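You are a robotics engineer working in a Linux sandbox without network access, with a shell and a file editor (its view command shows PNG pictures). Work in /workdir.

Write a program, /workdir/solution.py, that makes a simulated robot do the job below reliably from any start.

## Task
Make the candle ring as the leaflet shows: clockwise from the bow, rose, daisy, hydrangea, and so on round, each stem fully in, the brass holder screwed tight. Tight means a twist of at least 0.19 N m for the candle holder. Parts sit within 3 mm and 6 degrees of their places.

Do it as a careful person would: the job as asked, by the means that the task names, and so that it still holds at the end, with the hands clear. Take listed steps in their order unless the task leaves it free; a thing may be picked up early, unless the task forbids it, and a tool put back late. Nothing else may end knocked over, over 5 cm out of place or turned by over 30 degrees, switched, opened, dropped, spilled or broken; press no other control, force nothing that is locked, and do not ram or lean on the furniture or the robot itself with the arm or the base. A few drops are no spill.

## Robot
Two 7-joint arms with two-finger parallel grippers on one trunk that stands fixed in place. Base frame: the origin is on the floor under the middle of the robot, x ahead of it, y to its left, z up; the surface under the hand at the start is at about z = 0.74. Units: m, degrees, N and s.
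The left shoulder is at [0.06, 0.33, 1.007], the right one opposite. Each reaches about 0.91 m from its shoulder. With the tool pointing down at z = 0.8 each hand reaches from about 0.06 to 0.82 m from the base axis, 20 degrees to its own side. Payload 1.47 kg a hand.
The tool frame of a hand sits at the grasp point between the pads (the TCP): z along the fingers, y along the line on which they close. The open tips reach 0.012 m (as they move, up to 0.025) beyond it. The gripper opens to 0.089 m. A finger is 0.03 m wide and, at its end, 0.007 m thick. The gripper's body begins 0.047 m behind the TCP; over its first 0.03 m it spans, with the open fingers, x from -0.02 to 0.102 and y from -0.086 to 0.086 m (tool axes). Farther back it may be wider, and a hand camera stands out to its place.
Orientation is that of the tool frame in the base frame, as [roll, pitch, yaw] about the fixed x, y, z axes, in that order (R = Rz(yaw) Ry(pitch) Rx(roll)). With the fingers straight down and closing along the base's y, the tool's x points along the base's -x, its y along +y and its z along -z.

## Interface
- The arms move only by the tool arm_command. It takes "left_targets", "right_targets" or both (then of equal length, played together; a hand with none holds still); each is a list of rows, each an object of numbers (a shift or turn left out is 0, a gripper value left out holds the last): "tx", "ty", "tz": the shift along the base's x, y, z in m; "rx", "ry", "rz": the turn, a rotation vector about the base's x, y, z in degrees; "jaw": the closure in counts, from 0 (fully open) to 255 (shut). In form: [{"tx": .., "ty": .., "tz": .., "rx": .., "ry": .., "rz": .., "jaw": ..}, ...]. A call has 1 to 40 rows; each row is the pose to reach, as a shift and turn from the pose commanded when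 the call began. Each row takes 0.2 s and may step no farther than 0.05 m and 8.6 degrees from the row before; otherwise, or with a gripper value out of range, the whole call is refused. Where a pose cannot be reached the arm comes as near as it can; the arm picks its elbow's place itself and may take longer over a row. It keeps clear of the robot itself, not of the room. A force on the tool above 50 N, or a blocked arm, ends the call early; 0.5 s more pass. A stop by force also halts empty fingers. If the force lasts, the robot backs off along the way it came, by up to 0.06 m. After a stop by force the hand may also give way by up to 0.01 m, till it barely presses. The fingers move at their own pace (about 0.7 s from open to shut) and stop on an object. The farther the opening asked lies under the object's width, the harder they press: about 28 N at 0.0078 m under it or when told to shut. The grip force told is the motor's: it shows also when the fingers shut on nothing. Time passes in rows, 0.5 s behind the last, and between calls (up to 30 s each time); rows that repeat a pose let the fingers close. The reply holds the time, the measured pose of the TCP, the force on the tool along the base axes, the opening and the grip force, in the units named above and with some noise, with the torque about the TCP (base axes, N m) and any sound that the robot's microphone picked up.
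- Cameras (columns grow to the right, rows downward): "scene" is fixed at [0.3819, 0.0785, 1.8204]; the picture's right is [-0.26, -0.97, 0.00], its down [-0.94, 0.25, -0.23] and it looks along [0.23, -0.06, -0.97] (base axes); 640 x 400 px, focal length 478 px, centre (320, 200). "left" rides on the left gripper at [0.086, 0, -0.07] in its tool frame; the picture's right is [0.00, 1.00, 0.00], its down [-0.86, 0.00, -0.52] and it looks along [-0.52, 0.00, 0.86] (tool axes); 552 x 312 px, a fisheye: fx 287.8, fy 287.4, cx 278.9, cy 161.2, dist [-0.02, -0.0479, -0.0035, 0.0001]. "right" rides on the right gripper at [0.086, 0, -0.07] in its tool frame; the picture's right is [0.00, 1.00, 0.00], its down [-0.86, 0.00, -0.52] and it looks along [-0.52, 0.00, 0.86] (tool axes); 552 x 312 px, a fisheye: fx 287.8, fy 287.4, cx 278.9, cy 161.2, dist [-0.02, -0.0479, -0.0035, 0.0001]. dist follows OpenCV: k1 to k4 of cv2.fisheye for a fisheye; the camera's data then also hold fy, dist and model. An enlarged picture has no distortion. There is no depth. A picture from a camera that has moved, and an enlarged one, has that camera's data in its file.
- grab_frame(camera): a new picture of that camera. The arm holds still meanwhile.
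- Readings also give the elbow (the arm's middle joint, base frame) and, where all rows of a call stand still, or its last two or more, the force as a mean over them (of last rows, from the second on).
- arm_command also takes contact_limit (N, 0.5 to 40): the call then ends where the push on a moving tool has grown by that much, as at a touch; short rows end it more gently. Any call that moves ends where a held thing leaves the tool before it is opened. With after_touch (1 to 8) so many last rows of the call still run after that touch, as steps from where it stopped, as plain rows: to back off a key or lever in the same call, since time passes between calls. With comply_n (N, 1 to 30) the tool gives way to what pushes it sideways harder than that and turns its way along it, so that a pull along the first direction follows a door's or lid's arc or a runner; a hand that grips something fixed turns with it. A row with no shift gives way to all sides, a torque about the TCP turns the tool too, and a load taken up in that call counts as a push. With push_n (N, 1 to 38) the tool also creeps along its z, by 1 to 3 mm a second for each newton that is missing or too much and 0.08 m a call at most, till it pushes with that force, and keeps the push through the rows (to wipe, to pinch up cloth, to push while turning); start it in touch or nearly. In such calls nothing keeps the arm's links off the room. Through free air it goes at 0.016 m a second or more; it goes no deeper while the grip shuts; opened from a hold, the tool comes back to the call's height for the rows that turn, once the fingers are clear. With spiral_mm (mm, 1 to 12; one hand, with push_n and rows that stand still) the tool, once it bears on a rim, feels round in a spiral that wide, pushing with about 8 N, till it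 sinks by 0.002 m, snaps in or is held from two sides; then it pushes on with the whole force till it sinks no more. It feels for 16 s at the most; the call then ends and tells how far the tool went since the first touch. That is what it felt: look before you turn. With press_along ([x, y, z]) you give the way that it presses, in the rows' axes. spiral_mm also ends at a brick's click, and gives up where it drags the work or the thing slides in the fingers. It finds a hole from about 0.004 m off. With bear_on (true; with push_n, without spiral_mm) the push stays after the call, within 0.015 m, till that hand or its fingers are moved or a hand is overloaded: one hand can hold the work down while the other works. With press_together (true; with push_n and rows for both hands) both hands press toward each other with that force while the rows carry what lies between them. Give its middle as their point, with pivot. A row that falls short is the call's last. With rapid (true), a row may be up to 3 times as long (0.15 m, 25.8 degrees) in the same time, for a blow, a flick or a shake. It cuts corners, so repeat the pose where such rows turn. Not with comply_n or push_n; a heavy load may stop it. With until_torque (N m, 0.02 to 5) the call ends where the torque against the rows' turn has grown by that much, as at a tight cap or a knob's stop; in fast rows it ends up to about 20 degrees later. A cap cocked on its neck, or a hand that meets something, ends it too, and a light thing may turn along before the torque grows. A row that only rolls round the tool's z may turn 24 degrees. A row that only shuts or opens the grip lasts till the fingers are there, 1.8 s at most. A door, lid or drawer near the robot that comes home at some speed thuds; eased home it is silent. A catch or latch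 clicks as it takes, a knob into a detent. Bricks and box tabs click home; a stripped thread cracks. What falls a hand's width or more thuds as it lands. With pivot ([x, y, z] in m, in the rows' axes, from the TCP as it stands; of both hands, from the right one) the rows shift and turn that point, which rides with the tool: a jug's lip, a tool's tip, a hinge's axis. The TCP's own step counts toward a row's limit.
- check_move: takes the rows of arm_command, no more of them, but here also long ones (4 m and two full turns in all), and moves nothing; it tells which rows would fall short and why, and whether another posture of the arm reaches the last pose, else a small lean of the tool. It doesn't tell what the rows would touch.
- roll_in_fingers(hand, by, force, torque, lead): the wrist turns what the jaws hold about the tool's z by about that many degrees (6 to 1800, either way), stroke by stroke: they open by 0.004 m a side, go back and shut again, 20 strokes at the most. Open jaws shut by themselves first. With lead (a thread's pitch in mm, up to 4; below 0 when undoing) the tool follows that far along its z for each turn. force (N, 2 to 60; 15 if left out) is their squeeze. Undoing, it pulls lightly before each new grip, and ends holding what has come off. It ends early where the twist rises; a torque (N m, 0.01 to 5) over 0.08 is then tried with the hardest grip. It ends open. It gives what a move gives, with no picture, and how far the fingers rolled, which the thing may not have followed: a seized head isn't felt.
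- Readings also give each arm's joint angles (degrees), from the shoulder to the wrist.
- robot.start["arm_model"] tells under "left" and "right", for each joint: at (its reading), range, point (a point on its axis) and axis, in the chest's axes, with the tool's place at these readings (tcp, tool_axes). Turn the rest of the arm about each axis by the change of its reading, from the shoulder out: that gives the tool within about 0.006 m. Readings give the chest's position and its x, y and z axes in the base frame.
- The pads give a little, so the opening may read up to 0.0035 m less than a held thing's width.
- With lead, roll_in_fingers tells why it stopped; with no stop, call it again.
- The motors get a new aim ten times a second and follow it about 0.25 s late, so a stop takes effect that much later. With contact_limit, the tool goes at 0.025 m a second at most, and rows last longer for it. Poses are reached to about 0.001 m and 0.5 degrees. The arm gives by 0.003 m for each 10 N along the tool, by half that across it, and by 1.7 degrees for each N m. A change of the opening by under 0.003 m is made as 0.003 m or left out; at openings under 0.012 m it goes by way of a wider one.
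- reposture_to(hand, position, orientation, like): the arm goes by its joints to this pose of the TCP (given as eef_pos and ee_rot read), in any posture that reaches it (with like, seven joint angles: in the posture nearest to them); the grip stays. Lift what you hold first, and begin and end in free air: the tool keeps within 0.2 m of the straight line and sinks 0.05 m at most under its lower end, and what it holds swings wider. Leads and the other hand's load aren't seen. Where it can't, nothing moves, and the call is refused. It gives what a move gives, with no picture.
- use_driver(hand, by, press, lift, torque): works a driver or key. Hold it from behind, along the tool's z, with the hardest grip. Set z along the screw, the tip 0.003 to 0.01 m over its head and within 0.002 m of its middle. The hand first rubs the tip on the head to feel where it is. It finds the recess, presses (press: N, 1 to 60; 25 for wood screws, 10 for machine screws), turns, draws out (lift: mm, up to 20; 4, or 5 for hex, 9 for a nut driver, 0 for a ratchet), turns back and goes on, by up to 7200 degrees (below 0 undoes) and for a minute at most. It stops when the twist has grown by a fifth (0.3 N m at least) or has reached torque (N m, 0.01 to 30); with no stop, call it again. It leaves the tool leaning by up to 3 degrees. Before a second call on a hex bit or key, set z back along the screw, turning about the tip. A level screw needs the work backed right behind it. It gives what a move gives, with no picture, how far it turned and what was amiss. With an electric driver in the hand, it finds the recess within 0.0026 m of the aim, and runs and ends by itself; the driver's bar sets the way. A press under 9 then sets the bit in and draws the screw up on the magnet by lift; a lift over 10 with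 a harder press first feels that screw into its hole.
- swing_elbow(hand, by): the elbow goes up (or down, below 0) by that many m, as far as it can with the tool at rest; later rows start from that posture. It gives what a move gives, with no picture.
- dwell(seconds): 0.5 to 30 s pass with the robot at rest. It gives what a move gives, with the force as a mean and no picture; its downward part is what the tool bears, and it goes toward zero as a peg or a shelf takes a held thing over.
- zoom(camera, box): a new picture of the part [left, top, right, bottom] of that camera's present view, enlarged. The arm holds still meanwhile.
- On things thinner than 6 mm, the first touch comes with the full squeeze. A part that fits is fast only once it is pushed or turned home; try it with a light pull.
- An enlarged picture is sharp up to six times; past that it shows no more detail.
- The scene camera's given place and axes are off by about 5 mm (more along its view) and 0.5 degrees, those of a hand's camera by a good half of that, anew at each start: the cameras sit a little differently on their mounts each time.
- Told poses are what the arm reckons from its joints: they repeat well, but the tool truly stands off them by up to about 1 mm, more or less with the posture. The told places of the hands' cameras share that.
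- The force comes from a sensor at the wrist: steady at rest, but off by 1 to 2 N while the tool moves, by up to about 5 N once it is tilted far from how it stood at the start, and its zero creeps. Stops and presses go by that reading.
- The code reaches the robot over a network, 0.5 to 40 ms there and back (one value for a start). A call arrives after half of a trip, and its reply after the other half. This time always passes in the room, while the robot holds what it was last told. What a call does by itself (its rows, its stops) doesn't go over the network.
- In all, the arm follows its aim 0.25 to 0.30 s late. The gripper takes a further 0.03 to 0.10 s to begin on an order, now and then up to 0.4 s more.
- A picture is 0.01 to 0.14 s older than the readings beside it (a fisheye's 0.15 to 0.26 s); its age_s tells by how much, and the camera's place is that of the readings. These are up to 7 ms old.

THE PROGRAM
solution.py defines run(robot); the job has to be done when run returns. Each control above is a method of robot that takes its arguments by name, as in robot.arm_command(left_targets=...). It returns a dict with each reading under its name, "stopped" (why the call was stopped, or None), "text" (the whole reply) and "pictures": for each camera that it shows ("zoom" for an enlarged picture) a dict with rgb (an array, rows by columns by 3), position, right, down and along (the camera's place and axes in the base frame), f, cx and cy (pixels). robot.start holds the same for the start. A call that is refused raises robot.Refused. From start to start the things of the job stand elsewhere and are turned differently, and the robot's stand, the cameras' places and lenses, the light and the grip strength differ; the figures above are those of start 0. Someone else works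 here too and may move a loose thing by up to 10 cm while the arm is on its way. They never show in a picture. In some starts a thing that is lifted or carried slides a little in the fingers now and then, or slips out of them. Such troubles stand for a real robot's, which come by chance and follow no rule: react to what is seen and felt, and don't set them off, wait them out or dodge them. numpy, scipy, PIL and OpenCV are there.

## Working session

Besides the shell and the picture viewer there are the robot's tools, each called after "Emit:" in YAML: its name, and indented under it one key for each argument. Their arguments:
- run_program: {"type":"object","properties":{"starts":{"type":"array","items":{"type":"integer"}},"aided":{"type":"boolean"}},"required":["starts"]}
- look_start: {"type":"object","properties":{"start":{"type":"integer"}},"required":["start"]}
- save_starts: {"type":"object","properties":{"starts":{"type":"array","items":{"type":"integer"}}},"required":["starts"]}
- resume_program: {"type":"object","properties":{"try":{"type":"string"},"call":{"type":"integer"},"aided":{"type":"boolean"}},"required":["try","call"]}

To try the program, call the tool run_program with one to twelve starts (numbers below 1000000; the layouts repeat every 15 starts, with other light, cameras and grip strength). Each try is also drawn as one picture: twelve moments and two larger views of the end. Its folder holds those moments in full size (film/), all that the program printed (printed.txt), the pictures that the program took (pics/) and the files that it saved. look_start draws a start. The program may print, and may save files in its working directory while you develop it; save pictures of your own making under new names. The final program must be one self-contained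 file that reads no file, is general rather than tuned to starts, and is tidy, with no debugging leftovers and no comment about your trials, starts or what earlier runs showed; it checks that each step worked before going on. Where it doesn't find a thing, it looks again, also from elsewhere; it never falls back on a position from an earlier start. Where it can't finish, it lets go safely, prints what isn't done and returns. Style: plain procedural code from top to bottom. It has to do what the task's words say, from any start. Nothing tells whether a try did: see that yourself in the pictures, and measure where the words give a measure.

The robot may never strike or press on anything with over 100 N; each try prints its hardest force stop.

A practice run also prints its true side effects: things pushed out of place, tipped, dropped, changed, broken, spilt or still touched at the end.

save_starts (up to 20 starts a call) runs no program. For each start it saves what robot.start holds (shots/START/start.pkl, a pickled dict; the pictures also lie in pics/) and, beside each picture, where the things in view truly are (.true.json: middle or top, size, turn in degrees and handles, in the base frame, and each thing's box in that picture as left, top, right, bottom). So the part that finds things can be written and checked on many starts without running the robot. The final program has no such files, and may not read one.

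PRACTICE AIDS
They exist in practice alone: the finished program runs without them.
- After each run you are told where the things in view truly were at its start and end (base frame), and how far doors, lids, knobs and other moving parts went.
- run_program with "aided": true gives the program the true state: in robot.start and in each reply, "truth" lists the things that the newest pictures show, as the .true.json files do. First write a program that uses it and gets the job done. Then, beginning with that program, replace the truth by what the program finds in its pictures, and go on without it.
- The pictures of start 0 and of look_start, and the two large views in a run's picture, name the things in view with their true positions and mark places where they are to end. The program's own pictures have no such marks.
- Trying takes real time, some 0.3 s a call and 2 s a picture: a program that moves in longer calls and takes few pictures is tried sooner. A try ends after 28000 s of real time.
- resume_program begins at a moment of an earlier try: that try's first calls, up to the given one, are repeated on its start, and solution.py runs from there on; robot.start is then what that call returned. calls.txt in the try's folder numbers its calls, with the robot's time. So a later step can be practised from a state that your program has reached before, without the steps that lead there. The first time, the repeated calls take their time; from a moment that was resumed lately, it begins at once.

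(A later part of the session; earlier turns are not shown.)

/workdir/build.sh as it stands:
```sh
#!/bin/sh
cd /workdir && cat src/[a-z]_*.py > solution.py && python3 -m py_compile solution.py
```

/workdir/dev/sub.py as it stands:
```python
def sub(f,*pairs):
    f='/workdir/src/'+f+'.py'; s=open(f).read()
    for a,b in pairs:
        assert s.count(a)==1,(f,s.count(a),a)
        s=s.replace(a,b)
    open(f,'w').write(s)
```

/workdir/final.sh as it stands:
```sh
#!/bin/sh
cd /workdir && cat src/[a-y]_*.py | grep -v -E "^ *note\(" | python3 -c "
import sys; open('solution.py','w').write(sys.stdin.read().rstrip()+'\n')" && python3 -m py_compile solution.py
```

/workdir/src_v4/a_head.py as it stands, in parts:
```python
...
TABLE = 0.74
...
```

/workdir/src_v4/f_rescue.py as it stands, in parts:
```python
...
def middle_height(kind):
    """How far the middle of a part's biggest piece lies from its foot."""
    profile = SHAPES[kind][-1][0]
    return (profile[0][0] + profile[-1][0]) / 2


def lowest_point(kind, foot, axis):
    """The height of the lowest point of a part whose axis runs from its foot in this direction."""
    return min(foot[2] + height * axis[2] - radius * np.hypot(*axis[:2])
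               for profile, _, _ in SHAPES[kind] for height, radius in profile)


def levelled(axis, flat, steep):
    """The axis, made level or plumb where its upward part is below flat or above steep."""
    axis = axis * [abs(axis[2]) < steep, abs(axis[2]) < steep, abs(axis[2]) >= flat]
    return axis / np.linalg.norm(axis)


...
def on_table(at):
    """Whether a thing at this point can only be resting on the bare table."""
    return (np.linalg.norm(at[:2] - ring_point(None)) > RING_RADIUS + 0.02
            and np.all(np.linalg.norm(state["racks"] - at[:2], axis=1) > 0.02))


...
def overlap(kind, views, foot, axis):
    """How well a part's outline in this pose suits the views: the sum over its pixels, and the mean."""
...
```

```bash
cd /workdir && cat src/c_see.py src/d_look.py; cat dev/t38.py dev/t39.py
```

```text
# ---------------------------------------------------------------- pictures

def project(picture, points):
    """Pixel columns and rows of points given in the base frame."""
    offset = np.asarray(points, float) - picture["position"]
    x, y, z = (offset @ picture[axis] for axis in ("right", "down", "along"))
    if picture.get("model") == "fisheye":
        radius = np.hypot(x, y) + 1e-12
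        angle = np.arctan2(radius, z)
        scale = angle * np.polyval([*picture["dist"][::-1], 1], angle ** 2) / radius
    else:
        scale = 1 / np.maximum(z, 1e-3)
    return np.stack([picture["cx"] + picture["f"] * scale * x,
                     picture["cy"] + picture.get("fy", picture["f"]) * scale * y], -1)


def corrected(picture, error):
    """The picture with its camera shifted and turned by an error given in tool axes."""
    tool = picture["tool"]
    turn = Rotation.from_rotvec(tool @ error[3:]).as_matrix()
    axes = {axis: turn @ picture[axis] for axis in ("right", "down", "along")}
    return dict(picture, position=picture["position"] + tool @ error[:3], **axes)


def log_tones(rgb):
    """Redness, blueness and lightness of each pixel, as logarithms."""
    logs = np.log(rgb.astype(np.float32) + 4)
    return np.stack([logs[..., 0] - logs[..., 1], logs[..., 2] - logs[..., 1], logs.mean(-1)], -1)


def table_tone(pictures):
    """The tone that the bare table has in these pictures of one camera."""
    points, colours = box((0.34, -0.56, TABLE), (0.8, 0.56, TABLE), 0.008), []
    for picture in pictures:
        pixels = project(picture, points[None]).astype(np.float32)
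        seen = cv2.remap(clear_pixels(picture), pixels, None, cv2.INTER_NEAREST) > 0
        colours.append(cv2.remap(picture["rgb"], pixels, None, cv2.INTER_LINEAR)[seen])
    colours = np.concatenate(colours)
    tones = log_tones(colours)
    bare = (abs(tones[:, 2] - np.median(tones[:, 2])) < 0.4) & (colours.max(axis=1) < GLARE)
    return np.median(tones[bare], axis=0)


def ramp(values, zero, one):
    return np.clip((values - zero) / (one - zero), 0, 1)


def materials(picture):
    """How much each pixel looks like each material, judged against the table's tone."""
    red, blue, light = np.moveaxis(log_tones(picture["rgb"]) - picture["table"], -1, 0)
    glare = ramp(picture["rgb"][..., 0].astype(np.float32), GLARE - 6, GLARE)
    layers = dict(
        red=ramp(red, 0.45, 0.9) * ramp(blue, -0.2, 0.0),
        blue=ramp(blue, 0.28, 0.45) * ramp(red, 0.1, 0.0),
        gold=ramp(blue, -0.12, -0.3) * np.maximum(ramp(red, 0.0, 0.06), glare),
        pink=ramp(red, 0.025, 0.09) * ramp(abs(blue - 0.05), 0.1, 0.06) * ramp(red, 0.45, 0.3),
        glass=ramp(red, 0.03, 0.08) * ramp(red, 0.45, 0.3) * ramp(abs(blue - 0.13), 0.18, 0.14),
        petal=ramp(blue, 0.005, 0.04) * ramp(blue, 0.17, 0.13) * ramp(abs(red + 0.02), 0.08, 0.05),
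        wax=ramp(abs(blue + 0.015), 0.06, 0.035) * ramp(abs(red), 0.05, 0.025),
        moss=ramp(red, -0.1, -0.18) * ramp(blue, -0.05, -0.15),
        slate=ramp(abs(blue - 0.19), 0.12, 0.07) * ramp(light, -0.45, -0.6),
        paper=ramp(blue, 0.03, 0.07) * ramp(blue, 0.25, 0.2) * ramp(light, -0.65, -0.5),
        brass=np.maximum(picture["rgb"] @ [1.5, -0.75, -0.5], 0),
        light=light)
    layers["daisy"] = np.maximum(layers["petal"], layers["gold"]) * ramp(light, -0.9, -0.6)
    span, lit = (int(0.35 * picture["f"]),) * 2, layers["wax"] * ramp(light, -0.5, -0.3)
    usual = cv2.blur(light * lit, span) / (cv2.blur(lit, span) + 1e-3)
    layers["bright"] = layers["wax"] * ramp(light - usual, 0, 0.12)
    return layers


def make_grid(low, high, cell):
    """A level grid of points; the first index runs along x and the second along y."""
    axes = [np.arange(a, b + cell / 2, cell) for a, b in zip(low, high)]
    return dict(points=np.dstack(np.meshgrid(*axes, indexing="ij")), cell=cell)


def grid_around(centre, half, cell):
    return make_grid(np.subtract(centre[:2], half), np.add(centre[:2], half), cell)


def plan_view(picture, grid):
    """A function that gives the map of a material on the grid at a height."""
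    layers = materials(picture)
    layers["seen"] = clear_pixels(picture)
    pixels = {}

    def layer(name, height):
        if height not in pixels:
            level = np.full(grid["points"].shape[:2], height)
            pixels[height] = project(picture, np.dstack([grid["points"], level])).astype(np.float32)
        return cv2.remap(layers[name].astype(np.float32), pixels[height], None, cv2.INTER_LINEAR)
    return layer


def clear_pixels(picture):
    """The pixels that lie within the lens's circle and aren't hidden by the fingers."""
    rows, columns = np.indices(picture["rgb"].shape[:2])
    radius = 0.9 * picture["f"] if picture.get("model") == "fisheye" else np.inf
    clear = np.uint8(np.hypot(columns - picture["cx"], rows - picture["cy"]) < radius)
    for piece in picture["fingers"]:
        cv2.fillConvexPoly(clear, cv2.convexHull(np.int32(np.clip(project(picture, piece), -4000, 4000))), 0)
    return clear


def band(values, grid, inner, outer):
    """The mean of a map over a circular band round each of its points."""
    reach = int(np.ceil(outer / grid["cell"])) + 1
    radius = np.hypot(*np.mgrid[-reach:reach + 1, -reach:reach + 1])
    kernel = np.clip(outer / grid["cell"] - radius + 0.5, 0, 1)
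    if inner:
        kernel -= np.clip(inner / grid["cell"] - radius + 0.5, 0, 1)
    return cv2.filter2D(values, -1, kernel / kernel.sum(), borderType=cv2.BORDER_REPLICATE)


def likeness(kind, layer, grid, foot=TABLE):
    """For each point of the grid, how well an upright part of this kind fits there (up to 1)."""
    def mean(name, height, inner, outer):
        return band(layer(name, round(foot + height, 4)), grid, inner, outer)

    if kind == "rose":
        return mean("red", 0.038, 0, 0.013)
    if kind == "hydrangea":
        return mean("blue", 0.038, 0, 0.013)
    if kind == "bow":
        return mean("gold", 0.038, 0, 0.013) - mean("gold", 0.038, 0.021, 0.026)
    if kind == "daisy":
        return np.minimum(mean("gold", 0.044, 0, 0.005), 1.2 * mean("petal", 0.044, 0.009, 0.013))
    if kind == "holder":
        return 2 * mean("gold", 0.024, 0, 0.026) - 1
    if kind == "candle":
        edge = mean("light", 0.058, 0.007, 0.014) - mean("light", 0.058, 0.018, 0.023)
        flame = ramp(mean("gold", 0.066, 0, 0.005), 0, 0.18)
        wax = ramp(mean("wax", 0.058, 0.008, 0.014), 0.5, 0.9)
        return flame * wax * (0.55 + 0.45 * ramp(edge, 0, 0.12))
    walls = [mean("pink", height, 0.019, 0.024) for height in (0.01, 0.044, 0.08)]
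    rim = mean("glass", 0.088, 0.021, 0.0237) - mean("glass", 0.088, 0.0245, 0.027)
    return np.maximum(np.min(walls, axis=0), rim)


def stray_likeness(kind, layer, grid):
    """For each point of the grid, how much a part of this kind may lie there, whichever way round."""
    radius, scores = PARTS[kind]["width"] / 2, []
    for height in (RACK_TOP, 0.78):
        colour = layer(SHAPES[kind][-1][1], height)
        score = band(colour, grid, 0, radius) - band(colour, grid, radius + 0.008, radius + 0.02)
        if PARTS[kind] is PICK:
            score *= ramp(band(layer("moss", height), grid, 0, 0.03), 0, 0.05)
        if kind == "candle":
            score *= ramp(band(layer("light", height), grid, 0, 0.01)
                          - band(layer("light", height), grid, 0.018, 0.028), 0, 0.25)
        scores.append(score)
    return np.max(scores, axis=0)


def rack_hole_likeness(layer, grid):
    """How well an empty hole of a rack fits at each point of the grid."""
    light, slate = layer("light", RACK_TOP), layer("slate", RACK_TOP)
    darker = band(light, grid, 0.005, 0.009) - band(light, grid, 0, 0.003)
    return ramp(darker, 0, 3) * ramp(band(slate, grid, 0.006, 0.012), 0.5, 0.9)


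def peaks(score, grid, least, apart):
    """The local maxima of a map as (score, point), best first."""
    score, found = score.copy(), []
    while score.max() > least:
        index = np.unravel_index(score.argmax(), score.shape)
        point = grid["points"][index]
        distance = np.linalg.norm(grid["points"] - point, axis=-1)
        weight = np.where(distance < apart / 3, np.maximum(score - 0.85 * score[index], 0), 0)
        found.append((score[index], np.tensordot(weight, grid["points"], 2) / weight.sum()))
        score[distance < apart] = 0
    return found


# ---------------------------------------------------------------- the table as a whole

def merge_views(pictures, grid, makers):
    """The maps that the makers draw from each picture, merged; the steepest views count most."""
    sums, weights = dict.fromkeys(makers, 0), 1e-4
    for picture in pictures:
        layer = plan_view(picture, grid)
        off_axis = np.linalg.norm(grid["points"] - picture["position"][:2], axis=-1)
        seen = ramp(band(layer("seen", 0.778), grid, 0, 0.024), 0.8, 1)
        weight = seen * np.cos(np.arctan2(off_axis, picture["position"][2] - 0.778)) ** 8
        for name, maker in makers.items():
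            sums[name] = sums[name] + weight * maker(layer, grid)
        weights = weights + weight
    return {name: (values / weights).astype(np.float32) for name, values in sums.items()}


def find_leaflet(paper, grid):
    """The middle of the leaflet's foot and the level direction in which it leans back."""
    size = int(0.26 / grid["cell"])
    x, y = np.mgrid[-size // 2:size // 2 + 1, -size:size + 1] * grid["cell"]
    x = x - x.mean()
    best = (0.0, None)
    for angle in np.radians(np.arange(-24, 25, 1.5)):
        depth, across = x * np.cos(angle) + y * np.sin(angle), y * np.cos(angle) - x * np.sin(angle)
        face = (abs(depth - 0.008) < 0.008) & (abs(across) < LEAFLET_HALF_WIDTH)
        around = (abs(depth) < 0.016) & (abs(across) < LEAFLET_HALF_WIDTH + 0.03) & ~face
        score = cv2.filter2D(paper, -1, (face / face.sum() - around / face.sum()).astype(np.float32))
        score[grid["points"][..., 0] > 1.0] = 0
        if score.max() > best[0]:
            foot = grid["points"][np.unravel_index(score.argmax(), score.shape)]
            best = (score.max(), dict(foot=foot, back=np.array([np.cos(angle), np.sin(angle)])))
    return best[1] if best[0] > 0.3 else None


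def leaflet_distance(points):
    """How far points lie outside the wedge that the leaflet fills."""
    leaflet = state["leaflet"]
    if leaflet is None:
        return np.ones(points.shape[:-1])
    offset = points[..., :2] - leaflet["foot"]
    depth, across = offset @ leaflet["back"], offset @ (leaflet["back"][::-1] * [-1, 1])
    face = (points[..., 2] - TABLE) * np.sin(LEAFLET_LEAN) - depth * np.cos(LEAFLET_LEAN)
    return np.max([face, abs(across) - LEAFLET_HALF_WIDTH, points[..., 2] - LEAFLET_TOP], axis=0)


def open_ground(grid):
    """The points of a grid that lie within reach and in front of or beside the leaflet."""
    points = grid["points"]
    near = np.min([np.linalg.norm(points - shoulder(hand)[:2], axis=-1) for hand in HANDS], axis=0) < 0.91
    off_leaflet = leaflet_distance(np.dstack([points, np.full(points.shape[:2], TABLE)])) > 0.008
    return near & off_leaflet & (points[..., 0] > 0.275)


def list_things(maps, grid, least):
    """The upright parts that the maps show off the ring."""
    points = grid["points"]
    free = open_ground(grid) & (np.linalg.norm(points - ring_point(None), axis=-1) > RING_RADIUS + 0.008)
    things = []
    for kind in PARTS:
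        for _, point in peaks(maps[kind] * free, grid, least, 0.03)[:len(open_places(kind))]:
            things.append(dict(kind=kind, at=point))
            free &= np.linalg.norm(points - point, axis=-1) > PARTS[kind]["width"] / 2 + 0.011
    return things


def list_strays(kind):
    """What the last survey shows that may be a fallen part of this kind, the likeliest first."""
    grid = table_grid()
    score = merge_views(state["overview"], grid, {kind: partial(stray_likeness, kind)})[kind] * open_ground(grid)
    known = [thing["at"] for thing in state["things"]] + [ring_point(place) for _, place in state["fitted"]]
    return [dict(kind=kind, at=point) for _, point in peaks(score, grid, 0.09, 0.05)
            if all(np.linalg.norm(point - other) > 0.02 for other in known)][:6]


# ---------------------------------------------------------------- looking

def snap(hand, point=None, half=None):
    """A picture from this hand: the whole view, or a part enlarged that far round a point."""
    tool = Rotation.from_euler("xyz", reading(hand, "ee_rot"), degrees=True).as_matrix()
    gap = reading(hand, "finger_gap")
    fingers = [piece @ tool.T + reading(hand, "eef_pos") for piece in finger_pieces(gap, gap)]
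    if point is None:
        picture = state["robot"].grab_frame(camera=hand)["pictures"][hand]
    else:
        lens = state["robot"].start["pictures"][hand]
        x, y, z = (point - reading(hand, "eef_pos")) @ tool - CAMERA_IN_TOOL
        rows, columns = lens["rgb"].shape[:2]
        size = lens["f"] * np.arctan2(half, np.linalg.norm([x, y, z])) * np.array([1, rows / columns])
        middle = [lens["cx"] + lens["f"] * np.arctan2(y, np.hypot(x, z)),
                  lens["cy"] + lens["f"] * (np.arctan2(-x, z) - np.radians(CAMERA_DOWN))]
        middle = np.clip(middle, size, np.array([columns, rows]) - size)
        corners = [*map(float, middle - size), *map(float, middle + size)]
        picture = state["robot"].zoom(camera=hand, box=corners)["pictures"]["zoom"]
    picture = {name: np.array(value) if isinstance(value, list) else value for name, value in picture.items()}
    picture.update(hand=hand, tool=tool, fingers=fingers, table=state["table"].get(hand))
    return corrected(picture, state["error"][hand])


def camera_pose(at, height, yaw):
    """The tool pose from which the camera looks straight down on a point."""
    pose = np.array([*at, height, yaw, CAMERA_DOWN])
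    pose[:3] -= tool_axes(pose) @ CAMERA_IN_TOOL
    return pose


def look_down(hand, at, yaw, half, hang=0.03, aside=(0, 0)):
    """An enlarged picture of a point from straight above, or from as near to that as can be.

    aside shifts the camera; hang is how far the hand's load reaches down.
    """
    height = max(1.0, safe_height(hang) + 0.104)
    points = hand_points(0.03, 0.07)
    inward = (shoulder(hand)[:2] - at) / np.linalg.norm(shoulder(hand)[:2] - at)
    poses = (camera_pose(at + aside + inward * back, height, turn) for back in np.arange(0, 0.4, 0.01)
             for turn in sorted(YAWS, key=lambda turn: abs(turn - yaw)))
    travel(hand, next((pose for pose in poses if spare_reach(hand, pose) > 0.012
                       and clearance(pose, points, NOTHING) > 0.01), state["aim"][hand]), hang, rest=2)
    return snap(hand, np.array([*at, RING_TOP]), half)


def overview():
    """Pictures of the whole table, from both hands; every other time they are taken from elsewhere."""
    pictures = []
    shift = np.array([-0.03, 0.04]) * (state["surveys"] % 2)
    state["surveys"] += 1
    for hand in HANDS:
        park(hand)
    for x, y in shift + [(0.44, 0.16), (0.72, 0.16), (0.76, 0.4), (0.46, 0.4)]:
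        play({hand: interpolate(state["aim"][hand], [camera_pose((x, y * SIDE[hand]), 1.16, 0)] * 3, 0.045)
              for hand in HANDS}, gap=0)
        pictures += [snap(hand) for hand in HANDS]
    return pictures


def table_grid():
    return make_grid((0.26, -0.64), (1.06, 0.64), 0.002)


def survey():
    """Finds the leaflet, the ring, the racks and the upright parts. Returns whether it saw the ring."""
    pictures = overview()
    for hand in HANDS:
        state["table"].setdefault(hand, table_tone([p for p in pictures if p["hand"] == hand]))
    state["overview"] = [dict(p, table=state["table"][p["hand"]]) for p in pictures]
    grid = table_grid()
    maps = merge_views(state["overview"], grid, dict(
        {kind: partial(likeness, kind) for kind in PARTS}, holes=rack_hole_likeness,
        moss=lambda layer, _: layer("moss", RING_TOP), slate=lambda layer, _: layer("slate", RACK_TOP),
        paper=lambda layer, _: layer("paper", TABLE + 0.005)))
    state["leaflet"] = find_leaflet(maps["paper"], grid) or state["leaflet"]
    moss = band(maps["moss"], grid, 0.06, RING_RADIUS) - band(maps["moss"], grid, 0, 0.05)
    rings = peaks(moss * band(maps["slate"], grid, 0.03, 0.05), grid, 0.05, 0.2)
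    if not rings:
        return False
    state["ring"] = dict(centre=rings[0][1], angle=state["ring"]["angle"] if state["ring"] else np.pi)
    off_ring = np.linalg.norm(grid["points"] - ring_point(None), axis=-1) > RING_RADIUS
    state["racks"] = grid["points"][::5, ::5][((maps["slate"] > 0.5) & off_ring)[::5, ::5]]
    state["rack holes"] = [point for _, point in peaks(maps["holes"] * off_ring, grid, 0.08, 0.03)]
    state["things"] = list_things(maps, grid, 0.35)
    missing = {kind: len(open_places(kind)) - len(loose(kind)) for kind in PARTS}
    state["strays"] = [stray for kind, count in missing.items() if count for stray in list_strays(kind)[:count]]
    return True


# ---------------------------------------------------------------- the ring

def eyelet_likeness(layer, grid):
    """How well a hole's brass eyelet fits at each point of the grid."""
    reach = int(round(0.008 / grid["cell"]))
    radius = np.hypot(*np.mgrid[-reach:reach + 1, -reach:reach + 1]) * grid["cell"]
    pattern = np.clip((0.0014 - abs(radius - 0.0057)) / grid["cell"] + 0.5, 0, 1).astype(np.float32)
    brass = cv2.copyMakeBorder(layer("brass", RING_TOP), *[reach] * 4, cv2.BORDER_REPLICATE)
    return cv2.matchTemplate(brass, pattern, cv2.TM_CCOEFF_NORMED)


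def read_ring(picture):
    """Fits the ring to a picture. Returns where each hole, or the pick in it, is seen."""
    ring, fitted = state["ring"], {place: kind for kind, place in state["fitted"] if place is not None}
    grid = grid_around(ring["centre"], 0.126, 0.0006)
    layer = plan_view(picture, grid)
    maps = {kind: likeness(kind, layer, grid, PICK["seat"]) for kind in set(fitted.values())}
    maps[None] = eyelet_likeness(layer, grid)
    wide = {kind: cv2.dilate(np.maximum(values, 0) ** 2, np.ones((5, 5))) for kind, values in maps.items()}
    middle, span = len(grid["points"]) // 2, 25
    best = (-1, None)
    for turn in np.arange(-180, 180) if fitted else np.arange(-14, 15):
        angles = ring["angle"] + np.radians(turn) - np.arange(HOLES) * 2 * np.pi / HOLES
        cells = middle + np.round(HOLE_CIRCLE / grid["cell"] * np.c_[np.cos(angles), np.sin(angles)]).astype(int)
        score = sum(wide[fitted.get(place)][i - span:i + span + 1, j - span:j + span + 1]
                    for place, (i, j) in enumerate(cells)) - 0.002 * abs(turn)
        if score.max() > best[0]:
            best = (score.max(), cells + np.unravel_index(score.argmax(), score.shape) - span)
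    seen = {}
    for place, (i, j) in enumerate(best[1]):
        window = np.s_[i - 12:i + 13, j - 12:j + 13]
        found = peaks(maps[fitted.get(place)][window], dict(points=grid["points"][window]), 0.55, 0.03)
        if found and np.linalg.norm(found[0][1] - grid["points"][i, j]) < 0.0045:
            seen[place] = found[0][1]
    if len(seen) < 6:
        return {}
    spokes = np.exp(-2j * np.pi * np.array(list(seen)) / HOLES)
    points = np.array(list(seen.values())) @ [1, 1j]
    centre, first = np.linalg.lstsq(np.c_[np.ones(len(spokes)), spokes], points, rcond=None)[0]
    state["ring"] = dict(centre=np.array([centre.real, centre.imag]), angle=np.angle(first))
    return seen


def calibrate(hand):
    """Finds how the camera sits on its mount, from views of the ring's eyelets at several yaws."""
    use(hand)
    views = []
    for turn in (-80, -30, 30, 80):
        centre = ring_point(None)
        inward = (shoulder(hand)[:2] - centre) / np.linalg.norm(shoulder(hand)[:2] - centre)
        poses = (camera_pose(centre + inward * back, 1.02, bearing(hand, centre) + turn)
                 for back in np.arange(0, 0.3, 0.01))
        travel(hand, next((pose for pose in poses if spare_reach(hand, pose) > 0.02), state["aim"][hand]), rest=2)
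        picture = snap(hand, np.array([*centre, RING_TOP]), 0.14)
        seen = read_ring(picture)
        if seen:
            views.append((picture, np.array(list(seen)),
                          project(picture, [[*point, RING_TOP] for point in seen.values()])))

    def misfit(values):
        parts = [values[3:] / [0.003, 0.003, 0.003, 0.005, 0.005, 0.005]]
        for picture, places, pixels in views:
            angles = values[2] - places * 2 * np.pi / HOLES
            points = [*values[:2], RING_TOP] + HOLE_CIRCLE * np.c_[np.cos(angles), np.sin(angles), 0 * angles]
            parts.append((project(corrected(picture, values[3:]), points) - pixels).ravel() / 2)
        return np.concatenate(parts)

    if len(views) < 3:
        return False
    guess = [*ring_point(None), state["ring"]["angle"], 0, 0, 0, 0, 0, 0]
    values = least_squares(misfit, guess, x_scale=0.001).x
    state["ring"] = dict(centre=values[:2], angle=values[2])
    state["error"][hand] = state["error"][hand] + values[3:]
    return True


import sys; sys.path.insert(0,'dev')
from rec import *
import rec,copy
from multiprocessing import Pool
def layouts():
    if os.path.exists('dev/layouts.pkl'): return pickle.load(open('dev/layouts.pkl','rb'))
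    import t34,t35; L={}
    for s,r in t35.RUNS.items():
        if s%15 in L: continue
        P=t34.survey_pics(r); state.clear(); state.update(table={},leaflet=None,ring=None,racks=np.zeros((0,2)),things=[],strays=[],failed=[],surveys=0,fitted=[])
        rec.G['overview']=lambda:P; survey()
        if len(state['things'])==16: L[s%15]={k:state[k] for k in ('leaflet','ring','racks','things','rack holes')}
    pickle.dump(L,open('dev/layouts.pkl','wb')); return L
L=layouts(); K=['bow','rose','daisy','hydrangea']
def sample(seed):
    rng=np.random.default_rng(seed)
    while True:
        l=rng.choice(list(L)); state.clear(); state.update(copy.deepcopy(L[l]),strays=[],failed=[])
        th=rng.choice([t for t in state['things'] if t['kind'] in K]); k=th['kind']; done=['holder']+K[:K.index(k)]
        state['fitted']=[(d,p) for d in done for p in PLACES[d]]
        state['things']=[t for t in state['things'] if t is not th and t['kind'] not in done and (t['kind']!=k or rng.random()<.5)]
        a=rng.uniform(0,2*np.pi); at=th['at']+rng.uniform(.05,.09)*np.array([np.cos(a),np.sin(a)])
        O=obstacles()
        if (np.linalg.norm(O[:,:2]-at,axis=1)-O[:,2]).min()<.03 or leaflet_distance(np.r_[at,.755])<.03: continue
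        lean=np.radians(rng.choice([64,90,113,134,180],p=[.35,.4,.05,.05,.15])); h=rng.uniform(0,2*np.pi)
        ax=np.array([np.sin(lean)*np.cos(h),np.sin(lean)*np.sin(h),np.cos(lean)]); foot=np.r_[at,0]-.0235*ax; foot[2]+=TABLE-lowest_point(k,foot,ax)
        return l,k,foot,ax
def one(seed):
    l,k,foot,ax=sample(seed); return len(fallen_grips(k,foot,ax,0))>0 or any(fallen_grips(k,foot,ax,h) for h in (.004,.008,.012))
if __name__=='__main__':
    print(len(L))
    with Pool(2) as p: R=p.map(one,range(800))
    bad=[i for i,r in enumerate(R) if not r]; print(len(bad),'of',len(R)); pickle.dump(bad,open('dev/bad.pkl','wb'))
    for i in bad[:45]:
        l,k,foot,ax=sample(i); m=foot+.036*ax; d=min(np.linalg.norm(m[:2]-shoulder(h)[:2]) for h in HANDS)
        print(i,'L%d'%l,k[:2],'(%.2f %.2f) reach %.2f leaf %.2f lean %.0f head %.0f'%(*m[:2],d,leaflet_distance(m),np.degrees(np.arccos(ax[2])),np.degrees(np.arctan2(ax[1],ax[0]))))
import sys; sys.path.insert(0,'dev')
from t38 import *
import t38
bad=pickle.load(open('dev/bad.pkl','rb'))
def case(i):
    if i>=0: return sample(i)
    state.clear(); state.update(copy.deepcopy(L[108%15]),strays=[],failed=[],fitted=[('holder',None)])
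    state['things']=[t for t in state['things'] if t['kind'] in('hydrangea','candle','chimney')]
    return 3,'daisy',np.array([.8895,.2415,.757]),np.array([.717,-.697,0])
def count(k,foot,ax,tilts,yaws,back,sk,pinch=None):
    O=obstacles(); n=0; heading=np.degrees(np.arctan2(ax[1],ax[0]))
    for yaw in (heading,heading-np.copysign(180,heading),*yaws):
        for tilt in tilts if abs(yaw)<=150 else ():
            axes=tool_axes((0,0,0,yaw,tilt)); f,skew,al=ax@axes; up=np.degrees(np.arctan2(f,-al))
            p=pinch or .0235+(pad_extent(up) if abs(up)<65 else .012)
            pt=foot+p*ax-back*np.sign(tilt)*np.array([np.cos(np.radians(yaw)),np.sin(np.radians(yaw)),0])
            pose=low_pinch(k,pt,TABLE,yaw,tilt); slack=round(min(.014+sk*abs(skew),.053),3)
            n+=any(pose_cost(h,k,pose,slack,O)<np.inf for h in HANDS)
    return n
def one(i):
    l,k,foot,ax=case(i); T2=(*FALLEN_TILTS,22,35,45,65)
    return i,[count(k,foot,ax,*a) for a in ((T2,YAWS,0,.05),(FALLEN_TILTS,YAWS[::2],.008,.05),(FALLEN_TILTS,YAWS[::2],0,.015),(T2,YAWS,0,.015),(T2,YAWS,.008,.015),(T2,YAWS,.008,.015,.028))]
if __name__=='__main__':
    with Pool(2) as p:
        for r in p.map(one,[-1]+bad): print(r)
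```

```bash
cd /workdir && python3 - <<'E'
import sys; sys.path.insert(0,'dev')
from sub import sub
sub('f_rescue',("""    if overlap(kind, views, foot, axis)[1] < (0.3 if kind == "candle" else 0.4):
        return None
    middle, axis = foot + middle_height(kind) * axis, levelled(axis, 0.125, 0.99)
    return middle - middle_height(kind) * axis, axis
""","""    middle = foot + middle_height(kind) * axis
    afloat = on_table(middle) and lowest_point(kind, foot, axis) > TABLE + 0.012
    if afloat or overlap(kind, views, foot, axis)[1] < (0.3 if kind == "candle" else 0.4):
        return None
    axis = levelled(axis, 0.125, 0.99)
    return middle - middle_height(kind) * axis, axis
"""))
E
./build.sh; python3 dev/t37.py 2>&1 | cut -c1-260; sed -n 1,60p dev/t24.py
```

```text
{'foot': array([ 0.882, -0.038]), 'back': array([1., 0.])} {'centre': array([ 0.7105, -0.0249]), 'angle': 3.141592653589793} [('hydrangea', array([0.777, 0.206])), ('hydrangea', array([0.623, 0.4  ])), ('hydrangea', array([ 0.489, -0.118])), ('hydrangea', arra
[{'kind': 'daisy', 'at': array([0.9184, 0.2138])}, {'kind': 'daisy', 'at': array([0.8716, 0.0932])}, {'kind': 'daisy', 'at': array([0.8718, 0.0374])}]
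(344, 346, 348) [0.8725 0.2192]
  fit daisy [0.8895 0.2415 0.7607] [ 0.7153 -0.6951  0.0721] 0.6750841
taken False 0.04415272640864529
    0 0 []
    0.004 0 []
(351, 353, 355) [0.8356 0.106 ]
  fit daisy [0.9174 0.1432 0.79  ] [-0.356  -0.2586  0.898 ] 0.8861598
(369, 371, 373) [0.862  0.1432]
  fit daisy [0.9278 0.1487 0.7978] [-0.3169 -0.1616  0.9346] 0.8601964
(376, 378, 380) [0.8302 0.0436]
  fit daisy [0.8983 0.0342 0.7794] [ 0.0766 -0.8568  0.51  ] 0.78281504
import sys,time; sys.path.insert(0,'dev')
from rec import *
o={}
for r in recs('01[56]_*',('after','close','score'),('chimney',)):
    state.update(r['state']); 
    if r['tag']=='after':
        read_ring(r['pic']); c=ring_point(None); p=locate(r['pic'],'chimney',c,.768)
    elif r['tag']=='close': c=np.array(tru(r,'chimney',r['job']['thing']['at'])['centre'][:2]); p=locate(r['pic'],'chimney',r['job']['thing']['at'])
    else:
        at=r['job']['thing']['at']; grid=grid_around(at,.035,.001); o.setdefault('sc',[]).append(round(float(likeness('chimney',plan_view(r['pic'],grid),grid)[np.linalg.norm(grid['points']-at,axis=-1)<.003].max()),2)); continue
    o.setdefault(r['tag'],[]).append(None if p is None else round(float(np.linalg.norm(p-c)*1000),1))
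for k,v in o.items(): print(k,v)
R=list(recs('017_*',('fallen',))); o=[]
for i in range(0,len(R),3):
    t=R[i]['target']; k=NM.get(t['name'],t['name'].split()[0]); state.update(R[i]['state']); state['racks']=np.zeros((0,2))
    r=read_pose(k,[x['pic'] for x in R[i:i+3]],np.array(t['centre'][:2]))
    if r is None: print(k,'none'); continue
    foot,ax=r; c=foot+PARTS[k]['height']/2*ax
    o.append('%s%d:%+.0f/%.1f'%(k[:2],t['tilt'],np.degrees(np.arccos(ax[2]))-t['tilt'],np.linalg.norm(c-t['centre'])*1000))
print(' '.join(sorted(o)))
```

```bash
cd /workdir && timeout 550 python3 dev/t24.py 2>&1 | cut -c1-1500
```

```text
close [2.0, 2.2, 1.2, 1.2, 0.3, 1.1, 0.9, 1.3, 1.3, 0.7, 1.2, 0.8, 1.2, 2.2, 0.7, 1.5, 0.5, 1.9, 1.7, 0.9]
sc [0.74, 0.78, 0.74, 0.78, 0.73, 0.85, 0.83, 0.8, 0.7, 0.75, 0.9, 0.83, 0.79, 0.81, 0.74, 0.79, 0.81, 0.73, 0.74, 0.75]
after [0.3, 1.4, 0.9, 0.2, 1.4, 1.6, 1.0, 1.2, 0.5, 1.0, None, 0.4, 1.1, 1.3, 0.9, 0.7, 0.9, 1.0, 0.7, 0.4]
bo180:+0/0.8 bo64:-3/2.2 bo90:+0/2.3 ca90:+0/0.5 ca90:+0/0.7 ch90:+0/0.6 ch90:+0/0.9 ch90:+0/1.4 ch90:+0/1.6 da180:+0/0.9 da180:+0/1.0 da64:-2/2.6 da90:+0/1.5 da90:+0/2.1 da90:+0/2.4 hy180:+0/0.8 hy180:+0/1.2 hy68:-2/1.0 hy90:+0/1.0 hy90:+0/1.5 hy90:+0/1.8 hy90:+0/2.3 ro113:-1/2.9 ro180:+0/1.3 ro180:+0/2.7 ro180:+0/3.0 ro90:+0/1.2 ro90:+0/2.0
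```

```bash
cd /workdir && ./final.sh && awk 'length>120' solution.py; grep -n -E "note\(|truth|open\(|pickle" solution.py; wc -l solution.py; cp solution.py dev/final_v5.py; rm -rf src_v5; cp -r src src_v5; md5sum solution.py
```

```text
1445 solution.py
e89e4addf8097f40750a79b170cfc62e  solution.py
```

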